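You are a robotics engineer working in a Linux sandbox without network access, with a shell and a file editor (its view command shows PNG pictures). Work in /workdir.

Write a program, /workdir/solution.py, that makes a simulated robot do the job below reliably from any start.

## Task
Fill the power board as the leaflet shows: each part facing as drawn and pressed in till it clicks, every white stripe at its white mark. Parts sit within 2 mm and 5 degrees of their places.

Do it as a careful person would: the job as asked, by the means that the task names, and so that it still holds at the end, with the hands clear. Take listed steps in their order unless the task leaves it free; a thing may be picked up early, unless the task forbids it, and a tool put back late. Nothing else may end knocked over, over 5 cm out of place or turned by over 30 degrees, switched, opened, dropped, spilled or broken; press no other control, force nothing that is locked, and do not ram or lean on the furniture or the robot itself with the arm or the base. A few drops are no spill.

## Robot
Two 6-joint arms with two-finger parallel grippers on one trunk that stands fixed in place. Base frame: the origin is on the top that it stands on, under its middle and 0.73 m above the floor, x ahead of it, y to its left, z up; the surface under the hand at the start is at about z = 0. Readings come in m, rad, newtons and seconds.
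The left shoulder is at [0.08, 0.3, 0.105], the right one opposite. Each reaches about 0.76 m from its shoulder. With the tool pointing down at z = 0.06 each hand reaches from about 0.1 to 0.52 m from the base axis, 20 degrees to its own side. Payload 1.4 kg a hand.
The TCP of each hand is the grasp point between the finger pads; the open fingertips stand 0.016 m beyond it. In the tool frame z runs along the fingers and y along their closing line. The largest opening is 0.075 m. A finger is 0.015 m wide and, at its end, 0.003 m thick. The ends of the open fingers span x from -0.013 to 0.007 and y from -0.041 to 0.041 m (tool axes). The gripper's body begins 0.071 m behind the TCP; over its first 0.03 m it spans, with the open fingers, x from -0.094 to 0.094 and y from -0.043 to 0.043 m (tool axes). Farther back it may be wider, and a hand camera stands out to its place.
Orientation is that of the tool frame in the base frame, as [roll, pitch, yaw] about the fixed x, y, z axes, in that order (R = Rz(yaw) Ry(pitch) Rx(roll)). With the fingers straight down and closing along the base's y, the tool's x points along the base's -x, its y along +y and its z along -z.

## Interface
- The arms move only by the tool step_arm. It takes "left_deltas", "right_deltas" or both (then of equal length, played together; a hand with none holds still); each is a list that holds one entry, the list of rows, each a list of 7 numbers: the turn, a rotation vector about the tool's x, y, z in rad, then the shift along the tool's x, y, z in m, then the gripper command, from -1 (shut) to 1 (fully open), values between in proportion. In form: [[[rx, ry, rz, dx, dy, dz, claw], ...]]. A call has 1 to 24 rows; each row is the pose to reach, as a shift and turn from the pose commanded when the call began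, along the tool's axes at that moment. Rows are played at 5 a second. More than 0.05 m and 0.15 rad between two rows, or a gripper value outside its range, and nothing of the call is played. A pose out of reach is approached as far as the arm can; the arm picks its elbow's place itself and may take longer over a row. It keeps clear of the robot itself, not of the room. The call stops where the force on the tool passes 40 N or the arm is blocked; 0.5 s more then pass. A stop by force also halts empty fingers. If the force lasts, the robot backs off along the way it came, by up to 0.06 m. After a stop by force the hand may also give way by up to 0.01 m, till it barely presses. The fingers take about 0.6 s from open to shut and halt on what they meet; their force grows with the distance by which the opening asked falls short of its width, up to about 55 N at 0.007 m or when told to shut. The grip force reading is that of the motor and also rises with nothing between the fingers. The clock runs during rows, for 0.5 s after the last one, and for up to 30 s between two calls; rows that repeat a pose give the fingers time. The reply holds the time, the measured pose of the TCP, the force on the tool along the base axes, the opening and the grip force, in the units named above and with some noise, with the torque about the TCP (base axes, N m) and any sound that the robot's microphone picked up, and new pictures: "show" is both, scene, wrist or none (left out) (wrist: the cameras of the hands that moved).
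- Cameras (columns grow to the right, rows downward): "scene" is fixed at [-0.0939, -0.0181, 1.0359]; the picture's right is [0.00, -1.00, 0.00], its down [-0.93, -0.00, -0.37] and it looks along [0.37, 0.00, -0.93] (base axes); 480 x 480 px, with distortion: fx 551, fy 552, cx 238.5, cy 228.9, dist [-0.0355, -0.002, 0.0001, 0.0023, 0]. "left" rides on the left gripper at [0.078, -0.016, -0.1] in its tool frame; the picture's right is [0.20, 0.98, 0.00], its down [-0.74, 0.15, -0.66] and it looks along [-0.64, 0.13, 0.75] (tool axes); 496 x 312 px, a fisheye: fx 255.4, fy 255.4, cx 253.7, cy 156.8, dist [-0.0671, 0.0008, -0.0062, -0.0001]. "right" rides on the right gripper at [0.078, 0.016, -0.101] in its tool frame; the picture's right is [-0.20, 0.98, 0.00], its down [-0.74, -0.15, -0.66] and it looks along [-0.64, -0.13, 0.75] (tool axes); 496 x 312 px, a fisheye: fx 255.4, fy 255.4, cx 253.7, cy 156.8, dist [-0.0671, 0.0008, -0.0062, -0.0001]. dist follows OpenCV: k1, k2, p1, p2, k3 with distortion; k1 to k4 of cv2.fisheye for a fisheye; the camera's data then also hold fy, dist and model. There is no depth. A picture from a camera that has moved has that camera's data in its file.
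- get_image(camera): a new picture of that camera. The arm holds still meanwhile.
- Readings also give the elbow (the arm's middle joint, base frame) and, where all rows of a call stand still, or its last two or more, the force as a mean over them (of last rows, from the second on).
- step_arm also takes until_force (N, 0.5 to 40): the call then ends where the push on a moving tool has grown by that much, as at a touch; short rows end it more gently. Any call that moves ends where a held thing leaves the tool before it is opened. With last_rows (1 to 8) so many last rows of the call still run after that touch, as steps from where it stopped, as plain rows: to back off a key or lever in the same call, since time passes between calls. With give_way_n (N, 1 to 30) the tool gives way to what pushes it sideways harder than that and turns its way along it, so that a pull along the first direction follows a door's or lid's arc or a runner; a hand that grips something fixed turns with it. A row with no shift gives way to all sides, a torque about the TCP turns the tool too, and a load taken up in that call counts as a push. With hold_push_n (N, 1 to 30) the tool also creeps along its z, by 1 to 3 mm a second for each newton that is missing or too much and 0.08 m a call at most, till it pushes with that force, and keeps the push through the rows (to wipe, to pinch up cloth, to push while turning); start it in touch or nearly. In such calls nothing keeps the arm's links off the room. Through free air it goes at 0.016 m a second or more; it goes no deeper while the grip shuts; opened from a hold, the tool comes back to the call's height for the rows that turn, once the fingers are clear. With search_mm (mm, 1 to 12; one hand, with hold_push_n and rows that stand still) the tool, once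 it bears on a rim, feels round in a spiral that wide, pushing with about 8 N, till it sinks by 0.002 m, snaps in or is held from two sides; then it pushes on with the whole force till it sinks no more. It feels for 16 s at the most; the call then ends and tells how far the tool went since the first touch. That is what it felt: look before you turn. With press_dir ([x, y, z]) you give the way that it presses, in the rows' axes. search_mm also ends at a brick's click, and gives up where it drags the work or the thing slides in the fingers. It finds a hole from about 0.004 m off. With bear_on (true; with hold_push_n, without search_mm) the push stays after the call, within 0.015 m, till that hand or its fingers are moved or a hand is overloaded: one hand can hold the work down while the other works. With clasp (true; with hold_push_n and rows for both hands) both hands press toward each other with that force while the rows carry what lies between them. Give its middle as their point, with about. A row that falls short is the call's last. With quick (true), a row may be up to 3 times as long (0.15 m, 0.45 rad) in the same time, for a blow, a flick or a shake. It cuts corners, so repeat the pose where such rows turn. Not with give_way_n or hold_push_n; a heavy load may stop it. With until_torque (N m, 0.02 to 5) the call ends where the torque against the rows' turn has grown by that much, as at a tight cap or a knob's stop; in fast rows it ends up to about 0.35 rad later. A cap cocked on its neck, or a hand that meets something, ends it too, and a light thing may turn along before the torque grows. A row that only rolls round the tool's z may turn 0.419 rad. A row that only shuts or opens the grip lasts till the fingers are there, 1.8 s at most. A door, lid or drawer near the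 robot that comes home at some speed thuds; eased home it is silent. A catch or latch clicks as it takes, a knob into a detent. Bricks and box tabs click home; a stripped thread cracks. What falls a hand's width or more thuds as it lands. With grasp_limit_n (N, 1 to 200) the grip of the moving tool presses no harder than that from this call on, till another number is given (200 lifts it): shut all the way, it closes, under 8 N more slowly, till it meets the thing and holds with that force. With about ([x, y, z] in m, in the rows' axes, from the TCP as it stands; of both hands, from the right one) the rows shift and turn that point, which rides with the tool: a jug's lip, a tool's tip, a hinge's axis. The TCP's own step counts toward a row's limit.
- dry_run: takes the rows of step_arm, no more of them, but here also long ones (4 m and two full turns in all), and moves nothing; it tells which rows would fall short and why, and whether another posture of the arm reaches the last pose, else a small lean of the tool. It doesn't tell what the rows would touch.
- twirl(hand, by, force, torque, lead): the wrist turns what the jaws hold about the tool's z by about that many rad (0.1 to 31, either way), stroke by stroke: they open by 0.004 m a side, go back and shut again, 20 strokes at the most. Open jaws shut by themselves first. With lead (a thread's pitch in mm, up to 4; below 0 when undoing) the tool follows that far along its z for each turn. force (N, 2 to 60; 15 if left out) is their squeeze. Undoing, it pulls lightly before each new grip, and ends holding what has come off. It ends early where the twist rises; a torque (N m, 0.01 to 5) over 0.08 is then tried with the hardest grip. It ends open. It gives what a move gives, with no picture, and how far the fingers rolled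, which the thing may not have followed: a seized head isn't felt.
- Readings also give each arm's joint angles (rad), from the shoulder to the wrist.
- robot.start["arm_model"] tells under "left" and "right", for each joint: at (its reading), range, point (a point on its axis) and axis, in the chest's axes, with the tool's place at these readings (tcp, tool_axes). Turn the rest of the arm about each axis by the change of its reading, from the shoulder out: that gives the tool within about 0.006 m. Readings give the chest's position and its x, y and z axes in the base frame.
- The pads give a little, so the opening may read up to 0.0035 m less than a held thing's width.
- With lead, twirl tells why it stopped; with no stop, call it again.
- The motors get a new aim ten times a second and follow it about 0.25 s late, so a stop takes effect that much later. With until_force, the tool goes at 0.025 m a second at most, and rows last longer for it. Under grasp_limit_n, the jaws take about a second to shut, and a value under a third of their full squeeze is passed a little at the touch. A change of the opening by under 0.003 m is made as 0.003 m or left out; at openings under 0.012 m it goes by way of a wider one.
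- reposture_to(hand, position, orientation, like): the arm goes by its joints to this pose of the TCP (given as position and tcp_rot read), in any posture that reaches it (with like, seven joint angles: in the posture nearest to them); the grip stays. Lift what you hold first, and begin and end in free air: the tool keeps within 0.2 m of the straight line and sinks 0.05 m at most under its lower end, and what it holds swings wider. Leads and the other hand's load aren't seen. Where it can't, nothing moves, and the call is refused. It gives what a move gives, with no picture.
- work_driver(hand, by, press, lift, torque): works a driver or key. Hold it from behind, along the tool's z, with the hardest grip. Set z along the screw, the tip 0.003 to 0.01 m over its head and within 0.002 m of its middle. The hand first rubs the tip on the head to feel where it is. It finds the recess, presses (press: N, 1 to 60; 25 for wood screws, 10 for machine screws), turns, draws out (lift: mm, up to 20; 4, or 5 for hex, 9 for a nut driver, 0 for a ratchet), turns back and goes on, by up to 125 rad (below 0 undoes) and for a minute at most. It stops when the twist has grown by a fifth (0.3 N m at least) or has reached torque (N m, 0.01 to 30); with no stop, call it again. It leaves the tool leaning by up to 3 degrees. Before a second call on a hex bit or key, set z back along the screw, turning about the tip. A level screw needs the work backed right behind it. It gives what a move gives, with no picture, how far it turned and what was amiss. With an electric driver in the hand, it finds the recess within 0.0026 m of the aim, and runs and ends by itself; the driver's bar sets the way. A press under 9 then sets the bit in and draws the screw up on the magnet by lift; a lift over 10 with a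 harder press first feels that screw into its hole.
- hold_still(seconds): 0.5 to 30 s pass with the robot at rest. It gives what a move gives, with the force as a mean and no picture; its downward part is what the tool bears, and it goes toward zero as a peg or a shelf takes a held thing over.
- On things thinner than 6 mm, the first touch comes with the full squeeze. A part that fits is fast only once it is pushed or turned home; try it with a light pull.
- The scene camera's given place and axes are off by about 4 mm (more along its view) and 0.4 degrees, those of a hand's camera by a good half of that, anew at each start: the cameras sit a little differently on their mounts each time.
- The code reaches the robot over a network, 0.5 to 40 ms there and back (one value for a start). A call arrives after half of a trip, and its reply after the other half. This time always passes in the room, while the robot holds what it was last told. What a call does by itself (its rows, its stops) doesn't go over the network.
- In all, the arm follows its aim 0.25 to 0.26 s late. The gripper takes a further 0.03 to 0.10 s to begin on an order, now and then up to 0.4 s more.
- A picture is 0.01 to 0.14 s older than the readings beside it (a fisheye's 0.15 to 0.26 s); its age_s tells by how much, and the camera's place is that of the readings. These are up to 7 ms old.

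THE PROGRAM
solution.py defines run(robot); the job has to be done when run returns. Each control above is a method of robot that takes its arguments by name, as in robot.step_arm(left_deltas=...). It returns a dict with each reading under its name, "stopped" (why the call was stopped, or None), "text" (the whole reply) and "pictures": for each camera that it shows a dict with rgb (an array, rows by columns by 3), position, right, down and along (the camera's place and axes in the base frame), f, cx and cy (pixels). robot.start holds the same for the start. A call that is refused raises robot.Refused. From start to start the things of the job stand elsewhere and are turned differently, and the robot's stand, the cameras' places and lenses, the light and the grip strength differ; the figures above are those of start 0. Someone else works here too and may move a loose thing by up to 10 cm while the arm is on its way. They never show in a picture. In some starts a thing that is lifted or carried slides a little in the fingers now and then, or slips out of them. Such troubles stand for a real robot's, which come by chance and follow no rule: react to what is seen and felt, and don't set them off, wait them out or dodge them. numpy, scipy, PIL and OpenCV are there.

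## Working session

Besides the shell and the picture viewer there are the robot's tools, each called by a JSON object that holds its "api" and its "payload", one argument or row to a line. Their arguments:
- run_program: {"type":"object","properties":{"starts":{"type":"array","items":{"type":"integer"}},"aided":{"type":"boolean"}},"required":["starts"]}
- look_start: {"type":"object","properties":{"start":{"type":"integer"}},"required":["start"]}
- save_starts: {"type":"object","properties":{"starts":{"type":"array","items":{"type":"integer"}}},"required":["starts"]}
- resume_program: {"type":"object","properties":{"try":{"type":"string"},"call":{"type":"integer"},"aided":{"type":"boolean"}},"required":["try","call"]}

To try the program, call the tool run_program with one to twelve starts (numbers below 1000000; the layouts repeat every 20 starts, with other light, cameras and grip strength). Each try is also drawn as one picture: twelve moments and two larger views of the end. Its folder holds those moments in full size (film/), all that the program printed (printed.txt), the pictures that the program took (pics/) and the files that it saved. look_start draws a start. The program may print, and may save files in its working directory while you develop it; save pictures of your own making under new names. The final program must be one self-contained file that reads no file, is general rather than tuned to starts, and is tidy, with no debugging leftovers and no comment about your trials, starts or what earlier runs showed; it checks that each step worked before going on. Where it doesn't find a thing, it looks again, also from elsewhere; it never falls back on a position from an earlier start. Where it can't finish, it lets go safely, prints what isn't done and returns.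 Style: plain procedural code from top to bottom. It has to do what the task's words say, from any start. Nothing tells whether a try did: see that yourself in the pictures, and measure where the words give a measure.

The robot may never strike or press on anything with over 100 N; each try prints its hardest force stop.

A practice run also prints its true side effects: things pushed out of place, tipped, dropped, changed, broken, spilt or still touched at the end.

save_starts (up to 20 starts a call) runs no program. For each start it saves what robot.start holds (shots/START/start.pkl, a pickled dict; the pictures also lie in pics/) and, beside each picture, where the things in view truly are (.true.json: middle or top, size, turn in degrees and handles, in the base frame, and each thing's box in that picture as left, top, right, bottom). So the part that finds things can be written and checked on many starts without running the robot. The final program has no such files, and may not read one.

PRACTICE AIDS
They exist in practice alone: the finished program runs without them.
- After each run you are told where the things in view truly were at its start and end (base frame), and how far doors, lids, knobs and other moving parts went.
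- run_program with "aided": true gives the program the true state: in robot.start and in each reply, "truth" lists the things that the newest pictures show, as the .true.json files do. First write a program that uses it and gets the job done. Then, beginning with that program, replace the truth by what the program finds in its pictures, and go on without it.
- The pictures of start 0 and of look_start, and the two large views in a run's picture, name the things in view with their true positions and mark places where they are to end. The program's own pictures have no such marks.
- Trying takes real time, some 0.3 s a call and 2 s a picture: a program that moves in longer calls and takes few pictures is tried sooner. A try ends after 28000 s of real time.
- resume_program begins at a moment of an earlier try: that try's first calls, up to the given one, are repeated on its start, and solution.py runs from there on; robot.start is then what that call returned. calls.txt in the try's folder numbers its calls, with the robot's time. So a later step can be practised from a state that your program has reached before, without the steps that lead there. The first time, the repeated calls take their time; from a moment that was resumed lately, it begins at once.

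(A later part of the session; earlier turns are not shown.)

```bash
cd /workdir; ls; wc -l src/*.py
```

```text
__pycache__
an1.py
ba.py
ba2.py
build.py
cal1.pkl
cal1.py
cal2.pkl
cal2.py
cal3.py
cal4.pkl
cam.py
carve.py
crops.py
dev.py
dev_old.py
drv.py
dry.py
dry2.py
ed.py
exp_insert.py
fake.py
fitdev.py
fits.pkl
fuses.py
fv.py
inerr.py
kin.py
lib.py
mfit.py
mosaic.png
nth.py
obs.pkl
obs.py
offl.py
ortho.py
pics
pk.py
plan1.py
plot.py
refits.py
rfv.py
runs
shots
show.py
sock.py
sol_stub.py
solution.py
src
start0
t1.py
t10.py
t11.py
t12.py
t13.py
t14.py
t15.py
t16.py
t17.py
t2.py
t3.py
t4.py
t5.py
t6.py
t7.py
t8.py
t9.py
tr.sh
truth.py
two.sh
v
   213 src/00_head.py
   124 src/05_shapes.py
   172 src/10_board.py
   152 src/15_sight.py
   141 src/20_calib.py
   156 src/25_room.py
   229 src/30_motion.py
    63 src/40_things.py
   189 src/45_looking.py
   161 src/47_finding.py
   277 src/50_grasps.py
   301 src/60_handling.py
   103 src/70_job.py
  2281 total
```

```bash
cd /workdir; cat src/70_job.py; cat solution.py; cat dev.py
```

```text
# ---------------------------------------------------------------- the job

def loose_parts(place):
    return [thing for thing in now.things if thing.kind == PLACES[place][0] and thing.place is None]


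def take_stock(place):
    """Finds what has been lost, and makes sure how the parts for this place lie."""
    for attempt in range(4):
        if now.lost:
            lost, now.lost = now.lost, []
            search(4, lost)
        if not loose_parts(place):
            search(12, wide=0.44)
        for thing in loose_parts(place):
            if thing.clearness is None:
                examine(thing)
        if loose_parts(place) and not now.lost:
            break


def best_pick(things, place):
    """The hand, the part and the grasp that lead most easily to the place, else any that takes a part up; None where there is none."""
    options = [(hand, thing, pickings(hand, thing, pose_of(thing))) for thing in things for hand in HANDS]
    ways = [(way.cost, hand, thing, way.grasp) for hand, thing, grasps in options if (way := way_on(hand, thing, place, grasps))]
    ways = ways or [(grasps.cost[0], hand, thing, pick_from(grasps, 0)) for hand, thing, grasps in options if len(grasps.T)]
    return min(ways, key=lambda way: way[0])[1:] if ways else None


def take_up(place):
    """Takes up a part for the place. Where none can be gripped, it draws one into the open."""
    take_stock(place)
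    things = [thing for thing in loose_parts(place) if thing.clearness]
    choice = best_pick([thing for thing in things if thing.fumbles < 3], place)
    if choice:
        hand, thing, grasp = choice
        worked = pick(hand, thing, grasp)
        thing.setbacks, thing.fumbles = 0, {True: 0, None: thing.fumbles + 0.6, False: thing.fumbles + 1}[worked]
        if worked is False:
            thing.clearness = None
            thing.failures.append((hand, grasp.T))
    elif things:
        thing = things[now.chance.integers(len(things))]
        if choice := best_drag(thing):
            drag(choice[0], thing, *choice[1:])
        thing.clearness, thing.fumbles = None, 0


def bring_on(hand, place):
    """Presses the held part in or hands it over. Where neither will do, it lays the part down."""
    thing = now.held[hand]
    held = Record(T=inverse(thing.pose)[None], width=np.array([width_of(hand)]), hold=np.array([0.005]), cost=np.zeros(1))
    way = way_on(hand, thing, place, held, slack=1) if thing.setbacks < 5 else None
    if way is None:
        return put_down(hand)
    if way.take is None:
        grasp, worked = way.grasp, insert(hand, thing, place, way.grasp)
    else:
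        hand, grasp, worked = OTHER[hand], way.take, hand_over(hand, thing, way)
    thing.setbacks += {True: 0.7, None: 1, False: 2}[worked]
    if worked is False:
        thing.failures.append((hand, grasp.T))


def next_step(place):
    holders = [hand for hand in HANDS if now.held[hand]]
    if holders:
        bring_on(holders[0], place)
    else:
        take_up(place)


def fill(place):
    """Works at one place till its part has clicked in. Tells whether it has."""
    for _ in range(24):
        try:
            next_step(place)
        except InterruptedError:
            for hand in HANDS:
                grip(hand, width_of(hand) if now.held[hand] else max(width_of(hand), 0.02))
                back_away(hand, Z)
        if any(thing.place == place for thing in now.things):
            return True
    return False


def get_ready():
    """Finds the board, learns how the arms err and finds the things on the bench. Tells whether the work can begin."""
    now.unseen = [UNSEEN]
    for hand in HANDS:
        park(hand)
    if not any(find_board() for _ in range(3)):
        return False
    for hand in HANDS:
        if not (learn_arm(hand) or learn_arm(hand)):
            return False
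        park(hand)
    search(12)
    if any(map(missing, CUES)):
        search(10, wide=0.44)
    return True
import sys; sys.path.insert(0,'/workdir')
from dev import *
START=int(os.getcwd().split('start')[-1])
ORDER={1:[0,1,7],2:[0,1,8],9:[5,4,6],12:[0,1,4],15:[9,10,11],16:[0,1,6],18:[9,10,11],3:[0,1,2,3]}[START%20]
def run(robot):
  try:
    begin(robot); STATE.B=true_board(robot.start['truth'])
    print(get_ready(),*STATE.log,mm(now.errors[:3]-STATE.B[:3,3]),now.reading['t'])
    for place in ORDER:
        if now.reading['t']>900: break
        STATE.limit=now.reading['t']+300
        try: ok=fill(place)
        except Overtime: ok=False
        for h in HANDS:
            if now.held[h]: put_down(h)
    for h in HANDS: park(h)
  except Exception: print(traceback.format_exc()[-900:])
  usage()
from lib import *
import lib,pickle,time,os,inspect,traceback,resource
np.set_printoptions(precision=4,suppress=True,linewidth=200)
LIVE='runs' in os.getcwd() or 'x_start' in os.getcwd()
TRACE=open('trace.txt','w') if LIVE else None
def trace(*a):
    if TRACE: print(*[str(x).replace(', ',',') for x in a],file=TRACE,flush=True)
def mm(v,d=1): return (np.asarray(v)*1000).round(d).tolist() if d else (np.asarray(v)*1000).round().astype(int).tolist()
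def deg(v): return np.degrees(v).round(1).tolist()
def dump(name,d):
    if LIVE:
        with open(name,'ab') as f: pickle.dump(d,f)
def loads(path):
    out=[]
    with open(path,'rb') as f:
        while f.peek(1): out.append(pickle.load(f))
    return out
def said(r): return [l for l in r['text'].split('\n') if l and not l.startswith(('t:','left_','right_','chest','left joints','right joints'))]
KIND={'striped capacitor':'capacitor','board relay':'relay','ring choke':'choke','finned rectifier':'rectifier','board transformer':'transformer','terminal block':'terminal block','cartridge fuse':'fuse','control card':'control card','pink parts pad':'pink pad','grey parts pad':'grey pad'}
def true_pose(t):
    k=KIND[t['name']]; m=model_of(k)
    R=turn(np.radians(t['yaw'])*Z)@turn(np.radians(t['tilt'])*X)@turn((0 if k=='capacitor' else np.pi/2)*Z)
    if k=='fuse': R=turn(np.radians(t['yaw']+90)*Z)
    if 'pad' in k: return pose(R,[*t['centre'][:2],0])
    return pose(R,np.array(t['centre'])-R@m.middle)
def true_board(T):
    tr={x['name']:x for x in T}
    c=np.array(tr['gas nozzle']['centre'])-[.01,.4,0] if 'gas nozzle' in tr else np.array(tr['fan housing']['centre'])-[.01,-.405,0]
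    return shift([c[0],c[1],BOARD_TOP])
def true_things(T,B=None):
    B=true_board(T) if B is None else B
    return [new_thing(KIND[t['name']],board_pose()@inverse(B)@true_pose(t)) for t in T if t['name'] in KIND]
def off(thing,place,P=None):
    P=pose_of(thing) if P is None else P
    g=min((gap(place_pose(place)@s,P) for s in likenesses(thing.kind)),key=lambda g:np.linalg.norm(g[:3]))
    return f"t{deg(g[:3])} s{mm(P[:3,3]-place_pose(place)[:3,3])}"
def wrap(name):
    def deco(f):
        old=getattr(lib,name); new=lambda *a,**k: f(old,*a,**k); setattr(lib,name,new); globals()[name]=new
    return deco
STATE=Record(truth=[],pic=-1,log=[],pecks=0,known={},limit=1e9)
class Overtime(Exception): pass
def callers(n=2): return '/'.join([f.function for f in inspect.stack(0)[2:] if f.function not in('<lambda>','_','deco','<listcomp>','<genexpr>')][:n])
@wrap('play')
def _(old,aims,opening=None,**o):
    try: t='slip'; t=old(aims,opening,**o); return t
    finally:
        r=now.reading
        trace('   ',r['t'],callers(2),t or '',said(r) or '',*[f"{h[0]} p{mm(true_tool(h)[:3,3])} e{mm(now.aim[h]-read_joints(h),0)} f{r[h+'_ft_force']} w{r[h+'_width']*1000:.1f}" for h in aims])
def compact(v):
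    return dict(rgb=v.rgb.astype(np.uint8),lens=v.lens,camera=v.camera,hand=v.hand,marks=v.marks,board=board_pose(),balls=v.balls,t=now.reading['t'],q=getattr(v,'q',None),
                tool=tool_in(v,v.hand) if v.hand!='scene' else None,truth=STATE.truth,errors=now.errors,things=[(t.kind,pose_in(v,t),t.hand,t.place) for t in now.things])
@wrap('look')
def _(old,name):
    r=now.robot.get_image(camera=name); STATE.truth=r.get('truth',[]); STATE.known.update({(t['name'],tuple(np.round(t['centre'],2))):t for t in STATE.truth}); v=make_view(name,r['pictures'][name]); STATE.pic+=1; v.n=STATE.pic
    dump('views.pkl',compact(v)|dict(tag=callers(2))); trace(f'  view#{v.n} {name} m{v.marks}',callers(2),*(['SNAP'] if 'snap' in r.get('text','') else [])); return v
FITS=[0]
def truth_near(view,thing,P):
    c=carry(P,thing.model.middle); T=[t for t in STATE.truth if KIND.get(t['name'])==thing.kind]
    if not T or not hasattr(STATE,'B'): return ''
    t=min(T,key=lambda t:np.linalg.norm(t['centre']-c)); return f"true{mm(carry(board_pose()@inverse(STATE.B),np.array(t['centre']))-c,0)}y{t['yaw']:.0f}t{t['tilt']:.0f}"
@wrap('refit')
def _(old,views,thing,spread,flip=False):
    view=views[0]; start=pose_in(view,thing); score,P=old(views,thing,spread,flip); tag=callers(2)
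    dump('fits.pkl',dict(n=getattr(view,'n',-1),n2=getattr(views[-1],'n',-1),kind=thing.kind,start=start,P=P,score=score,tag=tag,spread=spread))
    g=gap(start,P); o=np.sort(thing.odds); second=(thing.odds.round(2).tolist() if len(o)==4 else np.round([thing.odds[3:34].max(),thing.odds[36:].max()],2).tolist() if len(o)>4 else '') if flip else ''
    trace(f"  fit#{FITS[0]} {thing.kind[:5]} s{score:.2f} t{deg(g[:3])} d{mm(carry(P,thing.model.middle)-carry(start,thing.model.middle))}",second,truth_near(view,thing,P)); FITS[0]+=1
    return score,P
def say_miss(hand,G): g=gap(true_tool(hand),G); return f"{deg(g[:3])}{mm(g[3:])}"
@wrap('settle')
def _(old,hand,G,*a,**k):
    m=say_miss(hand,G); r=old(hand,G,*a,**k); trace('  settle',m,'->',say_miss(hand,G)); return r
def step(name,letter):
    @wrap(name)
    def _(old,hand,*a):
        trace(name.upper(),hand,a[0].kind if a else '',now.reading['t']); STATE.pecks=0; r='slip'
        try: r=old(hand,*a); return r
        finally:
            STATE.log.append(letter+hand[0]+{True:'',False:'!',None:'?','slip':'SLIP'}[r]+(str(STATE.pecks) if STATE.pecks else '')); trace('=>',STATE.log[-1])
for n,l in (('pick','P'),('hand_over','H'),('insert','I'),('put_down','D'),('drag','G')): step(n,l)
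@wrap('peck')
def _(old,*a): STATE.pecks+=1; return old(*a)
@wrap('best_aim')
def _(old,*a): r=old(*a); trace(' aim',mm(r)); return r
@wrap('offset_from')
def _(old,place,view): r=old(place,view); trace(' landed' if 'seek' in callers(1) else ' pressed',mm(r),'tilt',mm(gap(place_pose(place),pose_in(view,now.held[view.hand]))[:2],0)); return r
@wrap('watch')
def _(old,hand,thing):
    t=time.process_time(); r=old(hand,thing); c=(true_tool(hand)@camera_mount(hand))[:3,3]-middle_of(thing); o=(true_tool(thing.hand)@camera_mount(thing.hand))[:3,3]-middle_of(thing)
    trace(' watch',r,mm(c,0),'angle',deg(np.arccos(unit(c)@unit(o))),f'cpu{time.process_time()-t:.1f}')
    if not r: STATE.log.append('nowatch')
    return r
def judge(thing):
    T=[t for t in STATE.known.values() if KIND.get(t['name'])==thing.kind]; P=pose_of(thing); F=board_pose()@inverse(STATE.B)
    if not T: return 9,9
    t=min(T,key=lambda t:np.linalg.norm(carry(F,np.array(t['centre']))-middle_of(thing))); d=np.linalg.norm((carry(F,np.array(t['centre']))-middle_of(thing))[:3 if thing.kind in GRIPS else 2]); Q=F@true_pose(t); k=thing.kind
    S=likenesses(k) if k in GRIPS else pose(turns(2,np.array([0,np.pi])))
    return d,abs(min(np.linalg.norm(gap(Q@s,P)[:3]) for s in S) if k not in('fuse','capacitor') else np.arccos(min(abs(P[:3,1]@Q[:3,1]),1)) if k=='fuse' else np.arccos(P[2,2].clip(-1,1))-np.radians(t['tilt']))
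@wrap('examine')
def _(old,thing):
    trace('EXAMINE',thing.kind,now.reading['t'],mm(middle_of(thing),0)); STATE.known={}; old(thing); d,a=judge(thing)
    s=f"E{thing.clearness or 0:.1f}"+(f"({d*1000:.0f}/{np.degrees(a):.0f})" if (d>.005 or a>.12) and d<1 else ''); STATE.log.append(s); trace('=>',s,mm(middle_of(thing),0),thing.odds[:4].round(1))
    dump('fits.pkl',dict(n=STATE.pic,kind=thing.kind,start=pose_of(thing),P=pose_of(thing),score=thing.clearness or 0,tag='examine')); trace(f'  fit#{FITS[0]} examine'); FITS[0]+=1
@wrap('search')
def _(old,*a,**k):
    trace('SEARCH',a,now.reading['t']); STATE.known={}; before=list(now.things); old(*a,**k); new=[t for t in now.things if not any(t is b for b in before)]
    s=f"S{a[0]}+{len(new)}"+''.join(f"({t.kind[:3]}{d*1000:.0f}/{np.degrees(an):.0f})" for t in new for d,an in [judge(t)] if d>.012)+''.join('-'+k[:3] for k in CUES if missing(k)); STATE.log.append(s); trace('=>',s)
@wrap('press_on_top')
def _(old,*a): STATE.log.append('top'); trace(' TOP'); return old(*a)
@wrap('push')
def _(old,hand,point,force,twist=0):
    c=now.clicks; r=old(hand,point,force,twist)
    if now.clicks>c: STATE.log.append(f'{force:.0f}N'+'t'*(twist!=0))
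    if r: STATE.log.append('blk')
    return r
@wrap('lose')
def _(old,thing): trace('LOSE',thing.kind); STATE.log.append('lose-'+thing.kind[:3]); old(thing)
@wrap('way_on')
def _(old,hand,thing,place,grasps,slack=0):
    w=old(hand,thing,place,grasps,slack); trace(' way',hand,len(grasps.T),w and f"{w.cost:.1f} {'direct' if w.take is None else 'over' if hasattr(w.take,'same') else 'twice'} w{w.grasp.width*1000:.0f} hold{w.grasp.hold*1000:.1f}"+(f" take w{w.take.width*1000:.0f} hold{w.take.hold*1000:.1f}" if w.take else '')); return w
@wrap('fill')
def _(old,place):
    trace('FILL',place,PLACES[place][0]); STATE.log=[]; t=now.reading['t']; r=False
    try: r=old(place); return r
    finally: print(place,PLACES[place][0][:3],*STATE.log,f"{now.reading['t']-t:.0f}s",'' if r else 'FAILED',flush=True)
@wrap('next_step')
def _(old,place):
    if now.reading['t']>STATE.limit: raise Overtime
    return old(place)
def usage(): print(f"t{now.reading['t']:.0f} cpu{time.process_time():.0f} mem{resource.getrusage(0).ru_maxrss//1024}")
```

```bash
cd /workdir; cat src/00_head.py src/25_room.py
```

```text
"""Fills the power board: finds each part, turns it upright from hand to hand and presses it home."""
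from functools import cache
from types import SimpleNamespace as Record

import cv2
import numpy as np
from scipy import ndimage
from scipy.linalg import block_diag
from scipy.spatial import ConvexHull
from scipy.spatial.transform import Rotation

MM = 0.001
HANDS = ("left", "right")
SIDE = {"left": 1, "right": -1}
OTHER = {"left": "right", "right": "left"}
X, Y, Z = np.eye(3)
now = Record(base={hand: np.eye(4) for hand in HANDS})


# ---------------------------------------------------------------- geometry

def turn(vector):
    return cv2.Rodrigues(np.asarray(vector, float))[0]


def turn_vector(R):
    v = np.array([R[2, 1] - R[1, 2], R[0, 2] - R[2, 0], R[1, 0] - R[0, 1]]) / 2
    sine, cosine = np.linalg.norm(v), (np.trace(R) - 1) / 2
    if cosine < -0.95:
        return Rotation.from_matrix(R).as_rotvec()
    return v * np.arctan2(sine, cosine) / max(sine, 1e-12)


def turns(axis, angles):
    """Rotation matrices about one of the axes 0, 1, 2 for an array of angles."""
    i, j = (axis + 1) % 3, (axis + 2) % 3
    R = np.zeros(np.shape(angles) + (3, 3))
    R[..., axis, axis] = 1
    R[..., i, i] = R[..., j, j] = np.cos(angles)
    R[..., j, i] = np.sin(angles)
    R[..., i, j] = -R[..., j, i]
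    return R


def pose(R=np.eye(3), p=(0, 0, 0)):
    R, p = np.asarray(R, float), np.asarray(p, float)
    M = np.zeros(np.broadcast_shapes(R.shape[:-2], p.shape[:-1]) + (4, 4))
    M[..., :3, :3], M[..., :3, 3], M[..., 3, 3] = R, p, 1
    return M


def shift(p):
    return pose(p=p)


def inverse(M):
    R = np.swapaxes(M[..., :3, :3], -1, -2)
    return pose(R, -(R @ M[..., :3, 3:])[..., 0])


def carry(M, points):
    """Points moved by one pose or by each of a stack of poses."""
    moved = np.asarray(points) @ np.swapaxes(M[..., :3, :3], -1, -2)
    return moved + (M[:3, 3] if M.ndim == 2 else M[..., None, :3, 3])


def nudge(v):
    return pose(turn(v[:3]), v[3:])


def gap(A, B):
    """The turn and shift that lead from pose A to pose B, along A's axes."""
    D = inverse(A) @ B
    return np.r_[turn_vector(D[:3, :3]), D[:3, 3]]


def carry_nudge(M):
    """The matrix that takes a small nudge of a frame into the nudge of a pose M that rides on it."""
    R = M[:3, :3].T
    return np.block([[R, np.zeros((3, 3))], [R @ np.cross(np.eye(3), M[:3, 3]).T, R]])


def unit(v):
    v = np.asarray(v, float)
    return v / (np.linalg.norm(v, axis=-1, keepdims=True) + 1e-12)


def frame(z, x):
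    z = unit(z)
    x = unit(x - z * np.sum(x * z, -1, keepdims=True))
    return np.stack(np.broadcast_arrays(x, np.cross(z, x), z), -1)


def grid(*values):
    """Every combination of the values, one array for each argument."""
    return [a.ravel() for a in np.meshgrid(*values, indexing="ij")]


# ---------------------------------------------------------------- arm kinematics

LIMITS = np.array([[-2.583, 3.019], [-1.535, 2.059], [0.035, 3.054], [-1.535, 1.535], [0.035, 3.106], [-2.059, 2.059]])
UPPER_ARM, FOREARM, WRIST, TOOL = 0.264, np.array([0.245, 0, 0.06]), 0.074, np.array([0.044, 0, 0.16626])


def shoulder(hand):
    return np.array([0.06, 0.3 * SIDE[hand], 0.1048])


def links(hand, q):
    """The frames of the six joints and of the tool."""
    s, q = SIDE[hand], np.asarray(q)
    steps = [now.base[hand] @ pose(turns(2, -s * q[..., 0]), shoulder(hand)),
             pose(turns(1, q[..., 1]), [0.02, 0, 0]),
             pose(turns(1, q[..., 2] - np.pi / 2), [0, 0, UPPER_ARM]),
             pose(turns(1, q[..., 3]), FOREARM),
             pose(turns(2, s * (q[..., 4] - np.pi / 2)), [WRIST, 0, 0]),
             pose(turns(1, np.pi / 2) @ turns(2, -s * q[..., 5])),
             shift(TOOL)]
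    frames = steps[:1]
    for step in steps[1:]:
        frames.append(frames[-1] @ step)
    return frames


def tool_pose(hand, q):
    return links(hand, q)[-1]


def joints_for(hand, G):
    """Joint angles for one tool pose or a stack of them; NaN out of reach."""
    s, G = SIDE[hand], inverse(now.base[hand]) @ G
    wrist = G[..., :3, 3] - G[..., :3, :3] @ TOOL - shoulder(hand)
    heading = np.arctan2(wrist[..., 1], wrist[..., 0])
    R = turns(2, -heading) @ G[..., :3, :3]
    pitch, yaw = np.arctan2(-R[..., 2, 2], R[..., 0, 2]), np.arcsin(np.clip(R[..., 1, 2], -1, 1))
    pitch = np.where(pitch < -np.pi / 2, pitch + 2 * np.pi, pitch)
    out = np.hypot(wrist[..., 0], wrist[..., 1]) - 0.02 - WRIST * np.cos(pitch)
    up = wrist[..., 2] + WRIST * np.sin(pitch)
    span = np.hypot(out, up)
    cosine = (span ** 2 + UPPER_ARM ** 2 - FOREARM @ FOREARM) / (2 * span * UPPER_ARM)
    upper = np.arctan2(up, out) + np.arccos(np.where(abs(cosine) < 1, cosine, np.nan))
    fore = np.arctan2(up - UPPER_ARM * np.sin(upper), out - UPPER_ARM * np.cos(upper)) - np.arctan2(FOREARM[2], FOREARM[0])
    rest = np.swapaxes(turns(1, pitch) @ turns(2, yaw) @ turns(1, np.pi / 2), -1, -2) @ R
    roll = np.arctan2(rest[..., 1, 0], rest[..., 0, 0])
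    return np.stack([-s * heading, np.pi / 2 - upper, upper - fore, pitch + fore, np.pi / 2 + s * yaw, -s * roll], -1)


def jacobian(hand, q, at):
    """How the joints turn and shift a frame that rides on the tool, along that frame's axes."""
    s, frames = SIDE[hand], links(hand, q)
    axes = np.array([k * F[:3, i] for F, i, k in zip(frames, (2, 1, 1, 1, 2, 2), (-s, 1, 1, 1, s, -s))])
    arms = at[:3, 3] - np.array([F[:3, 3] for F in frames[:6]])
    return np.r_[(axes @ at[:3, :3]).T, (np.cross(axes, arms) @ at[:3, :3]).T]


# ---------------------------------------------------------------- cameras

def given_place(picture):
    return pose(frame(picture["along"], np.asarray(picture["right"])), picture["position"])


def project(lens, P):
    """Pixels of points that are given in the camera's frame."""
    k, x, y, z = lens["dist"], P[..., 0], P[..., 1], P[..., 2]
    if lens["model"] == "fisheye":
        r = np.hypot(x, y) + 1e-12
        t = np.arctan2(r, z)
        t2 = t * t
        s = np.where(t < 1.25, t * (1 + t2 * (k[0] + t2 * (k[1] + t2 * (k[2] + t2 * k[3])))), 9) / r
        x, y = s * x, s * y
    else:
        z = np.maximum(z, 1e-3)
        x, y = x / z, y / z
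        r2 = np.minimum(x * x + y * y, 2)
        s = 1 + r2 * (k[0] + r2 * (k[1] + r2 * k[4]))
        x, y = x * s + 2 * k[2] * x * y + k[3] * (r2 + 2 * x * x), y * s + k[2] * (r2 + 2 * y * y) + 2 * k[3] * x * y
    return np.stack([lens["cx"] + lens["f"] * x, lens["cy"] + lens["fy"] * y], -1)


def rays(lens, pixels):
    """Unit directions, in the camera's frame, in which the pixels look."""
    k = lens["dist"]
    x, y = (pixels[..., 0] - lens["cx"]) / lens["f"], (pixels[..., 1] - lens["cy"]) / lens["fy"]
    d = t = np.hypot(x, y) + 1e-12
    for _ in range(8):
        t2 = np.minimum(t * t, 1.8)
        t = d / (1 + t2 * (k[0] + t2 * (k[1] + (t2 * (k[2] + t2 * k[3]) if lens["model"] == "fisheye" else 0))))
    if lens["model"] != "fisheye":
        t = np.arctan(t)
    return np.stack([np.sin(t) * x / d, np.sin(t) * y / d, np.cos(t)], -1)


def pixel_jacobian(lens, P):
    """How the pixels of points in the camera's frame change as the points move."""
    here = project(lens, P)
    return np.stack([(project(lens, P + 1e-6 * axis) - here) / 1e-6 for axis in np.eye(3)], -1)


def motion_jacobian(points):
    """How points move under a small turn and shift of their frame."""
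    J = np.zeros(points.shape + (6,))
    for i, axis in enumerate(np.eye(3)):
        J[..., i], J[..., 3 + i] = np.cross(axis, points), axis
    return J


def sample(image, pixels, how=cv2.INTER_LINEAR):
    """The image's values at an array of pixels; zero outside."""
    flat = np.asarray(pixels, np.float32).reshape(-1, 2)
    padded = np.zeros((len(flat) // 512 + 1, 512, 2), np.float32)
    padded.reshape(-1, 2)[:len(flat)] = flat
    values = cv2.remap(image, padded, None, how).reshape((-1,) + image.shape[2:])
    return values[:len(flat)].reshape(pixels.shape[:-1] + image.shape[2:])


# ---------------------------------------------------------------- the robot's shape and what it must keep clear of (mm)

FINGER = [(16, -11, 5, 3), (-10, -26, 8, 10), (-35, -56, 8, 19), (-50, -88, 8, 24)]
ARM_BALLS = [(1, 0, 0, 70, 40), (1, 0, 0, 135, 40), (1, 0, 0, 200, 40), (1, 0, 0, 264, 50), (2, 35, 0, 50, 42), (2, 95, 0, 60, 35),
             (2, 145, 0, 60, 33), (2, 195, 0, 60, 33), (2, 245, 0, 60, 43), (3, 35, 0, 35, 38), (3, 74, 0, 55, 38), (4, -5, 0, 0, 38)]
BENCH = [(-79, 79, -121, 121, 14), (-75.5, 75.5, -111, 111, 21.5), (-61, 61, 106, 121, 25), (-61, 61, -121, -106, 25),
         (-6, 26, 384, 416, 80), (-118, -62, 432, 478, 39), (-55, 75, -470, -340, 44), (-131, -89, -533, -347, 27), (-140, 105, -780, -505, 28),
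         (-25, 55, 478, 590, 112), (-140, 60, 480, 700, 25)]
LEAFLETS = [(-800, -352), (-221, 221), (318, 820)]


def finger_balls():
    """Balls (x, y, z, radius) that fill a finger; y runs outward from its pad."""
    table, balls = np.array(FINGER[::-1], float), []
    for z in (14.5, 11, 7, 2, -4, -11, -19, -28, -38, -49):
        low, high, thick = (np.interp(z, table[:, 0], table[:, k]) for k in (1, 2, 3))
        count = int((high - low) / max(0.8 * thick, 5)) + 1
        balls += [(x, thick / 2, z, thick / 2) for x in np.linspace(low + thick / 2, high - thick / 2, count)]
    return np.array(balls) * MM


FINGER_BALLS = finger_balls()


def hand_balls(hand, opening):
    """Balls that fill the gripper, in the tool's frame."""
    body = [(x, y, -73, 18) for x in (-76, -55, -34, -13) for y in (-25, 0, 25)] + [(-44, 0, -103, 32), (-44, 0, -133, 32), (-74, 0, -95, 20)]
    camera = [(x, -SIDE[hand] * x / 5, -116, 9) for x in (-5, 10, 25, 40, 55)] + [(81, -16 * SIDE[hand], -108, 19)]
    finger = FINGER_BALLS + [0, opening / 2, 0, 0]
    return np.concatenate([finger, finger * [1, -1, 1, 1], np.array(body + camera) * MM])


def move_balls(M, balls):
    middles = carry(M, balls[:, :3])
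    return np.concatenate([middles, np.broadcast_to(balls[:, 3:], middles.shape[:-1] + (1,))], -1)


def arm_balls(hand, q):
    frames, balls = links(hand, q), np.array(ARM_BALLS)
    return np.concatenate([move_balls(frames[k], balls[balls[:, 0] == k, 1:] * MM) for k in (1, 2, 3, 4)], -2)


def block(M, low, high):
    """A box between two corners in the frame M: the pose that leads into its own frame, and its half size."""
    low, high = np.array(low) * MM, np.array(high) * MM
    return inverse(M @ shift((low + high) / 2)), (high - low) / 2


def foot_blocks():
    return [block(shift([0.06, y, 0]), *box) for y in (-0.3, 0.3) for box in (((-40, -100, 0), (40, 100, 22)), ((-45, -45, 0), (55, 45, 140)))]


def fixed_blocks():
    """The table, the robot's feet and mast, and the fittings round the board."""
    level, base = board_pose() @ shift(-now.errors[2] * Z), np.eye(4)
    blocks = [block(base, (-2000, -2000, -500), (2000, 2000, 0)), block(base, (-45, -45, 0), (45, 45, 25)),
              block(base, (-25, -25, 0), (25, 25, 900)), *foot_blocks()]
    blocks += [block(level, (x0, y0, 0), (x1, y1, top)) for x0, x1, y0, y1, top in BENCH]
    return blocks + [block(level @ pose(turn(0.55 * Y), [0.176, 0, 0]), (0, y0, 0), (200, y1, 320)) for y0, y1 in LEAFLETS]


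def block_distances(balls, blocks):
    """How far each ball (last axis but one) is from the nearest block."""
    flat = np.nan_to_num(balls.reshape(-1, 4).astype(np.float32))
    low, high = flat[:, :3].min(0), flat[:, :3].max(0)
    nearest = np.full(len(flat), 0.1, np.float32)
    for into, half in blocks:
        if (abs(carry(into, (low + high) / 2)) - half - abs(into[:3, :3]) @ (high - low) / 2).max() < 0.1:
            out = abs(np.float32(into[:3, :3]) @ flat[:, :3].T + np.float32(into[:3, 3:])) - np.float32(half[:, None])
            nearest = np.minimum(nearest, np.sqrt((np.maximum(out, 0) ** 2).sum(0)) + np.minimum(out.max(0), 0))
    return (nearest - flat[:, 3]).reshape(balls.shape[:-1])


def ball_distance(a, b):
    """The least distance between two sets of balls, or between those of two stacks."""
    a, b = a.astype(np.float32), b.astype(np.float32)
    squares = (a[..., :3] ** 2).sum(-1)[..., None] + (b[..., :3] ** 2).sum(-1)[..., None, :] - 2 * a[..., :3] @ np.swapaxes(b[..., :3], -1, -2)
    return (np.sqrt(np.maximum(squares, 0)) - a[..., 3:] - b[..., None, :, 3]).min((-1, -2))


def rough_balls(hand, opening, load=()):
    """Fewer and larger balls round the gripper and its load."""
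    finger = np.array([(-3, 2, 9, 9), (-7, 4, -6, 16), (-8, 8, -28, 18), (-35, 8, -30, 18), (-10, 12, -48, 18), (-42, 12, -50, 18),
                       (-72, 12, -52, 18)]) * MM + [0, opening / 2, 0, 0]
    return np.concatenate([finger, finger * [1, -1, 1, 1], hand_balls(hand, opening)[2 * len(FINGER_BALLS):], np.reshape(load, (-1, 4))])


def width_of(hand):
    return now.reading[hand + "_width"]


def body_balls(hand, q, opening=None):
    tool = rough_balls(hand, width_of(hand) if opening is None else opening, load_balls(hand))
    return np.concatenate([arm_balls(hand, q), move_balls(tool_pose(hand, q), tool)], -2)


def self_room(hand, arm, tool):
    """The room between the hand and its own upper arm."""
    return ball_distance(arm[..., :4, :], np.concatenate([arm[..., 10:, :], tool], -2)) - 0.01


def clearance(hand, q, blocks, other=None, opening=None):
    """The room round the arm at each set of joint angles. The robot's own parts count as 1 cm larger."""
    balls = body_balls(hand, q, opening)
    room = np.minimum(block_distances(balls[..., 2:, :], blocks).min(-1), self_room(hand, balls[..., :12, :], balls[..., 12:, :]))
    return room if other is None else np.minimum(room, ball_distance(balls, other) - 0.01)


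def within_limits(q, margin=0.05):
    return ((q > LIMITS[:, 0] + margin) & (q < LIMITS[:, 1] - margin)).all(-1)


def way_is_free(hand, path, blocks, other, ends):
    """Whether the arm keeps 2 cm clear along the path, or nearly as much as its ends have, near them."""
    fine = np.concatenate([np.linspace(a, b, int(abs(b - a).max() / 0.07) + 2) for a, b in zip(path, path[1:])])
    needed = np.minimum.reduce([np.minimum(room - 0.003 + 0.05 * abs(fine - q).max(1), 0.02) for q, room in ends])
    return all((clearance(hand, fine[k::4], blocks, other) > needed[k::4]).all() for k in (2, 0, 1, 3) if len(fine) > k)


def find_way(hand, goal, blocks):
    """A path of joint angles to the goal, straight or by way of one or two other postures; None where there is none."""
    start, other = true_joints(hand), body_balls(OTHER[hand], true_joints(OTHER[hand]))
    ends = [(q, clearance(hand, q, blocks, other)) for q in (start, goal)]
    if way_is_free(hand, [start, goal], blocks, other, ends):
        return [goal]
    count = 500
    scatter = now.chance.normal(size=(count, 1, 6)) * now.chance.uniform(0.05, 0.6, (count, 1, 1)) * [0.7, 1, 1, 1, 0.7, 0.7]
    shares = np.sort(now.chance.uniform(-0.3, 1.3, (count, 2, 1)).clip(0, 1), 1)
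    vias = start + shares * (goal - start) + scatter
    vias = vias[within_limits(vias).all(1)]
    vias = vias[(clearance(hand, vias, blocks, other) > 0.02).all(1)]
    lengths = [sum(np.linalg.norm(b - a) for a, b in zip([start, *via], [*via, goal])) for via in vias]
    return next(([*via, goal] for via in vias[np.argsort(lengths)] if way_is_free(hand, [start, *via, goal], blocks, other, ends)), None)


def depth_image(view, balls, blocks):
    """For each pixel, how far away the nearest of the balls and blocks is; zero outside the lens's circle."""
    height, width = view.rgb.shape[:2]
    lines = rays(view.lens, np.stack(np.meshgrid(np.arange(0.5, width, 2), np.arange(0.5, height, 2)), -1)).reshape(-1, 3)
    depth = np.where(lines[:, 2] > 0.5, 9, 0).astype(np.float32)
    for into, half in blocks:
        M = into @ view.camera
        pace = np.float32(M[:3, :3] @ lines.T + 1e-9)
        a, b = np.float32(-half - M[:3, 3])[:, None] / pace, np.float32(half - M[:3, 3])[:, None] / pace
        enter, leave = np.minimum(a, b).max(0), np.maximum(a, b).min(0)
        depth = np.where((enter < leave) & (enter > 0), np.minimum(depth, enter), depth)
    depth = cv2.resize(depth.reshape(height // 2, width // 2), (width, height), interpolation=cv2.INTER_NEAREST)
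    nearest, middles = np.full_like(depth, 9), carry(inverse(view.camera), balls[:, :3])
    ranges = np.linalg.norm(middles, axis=1)
    for k in np.argsort(-ranges):
        if ranges[k] > 2 * balls[k, 3] + 0.02 and middles[k, 2] > 0.35 * ranges[k]:
            radius = view.lens["f"] * np.arcsin(balls[k, 3] / ranges[k]) * (1.1 + 0.15 * (1 - middles[k, 2] / ranges[k])) + 2.5
            cv2.circle(nearest, np.round(project(view.lens, middles[k])).astype(int), int(radius), float(ranges[k]), -1)
    return np.minimum(depth, nearest)
```

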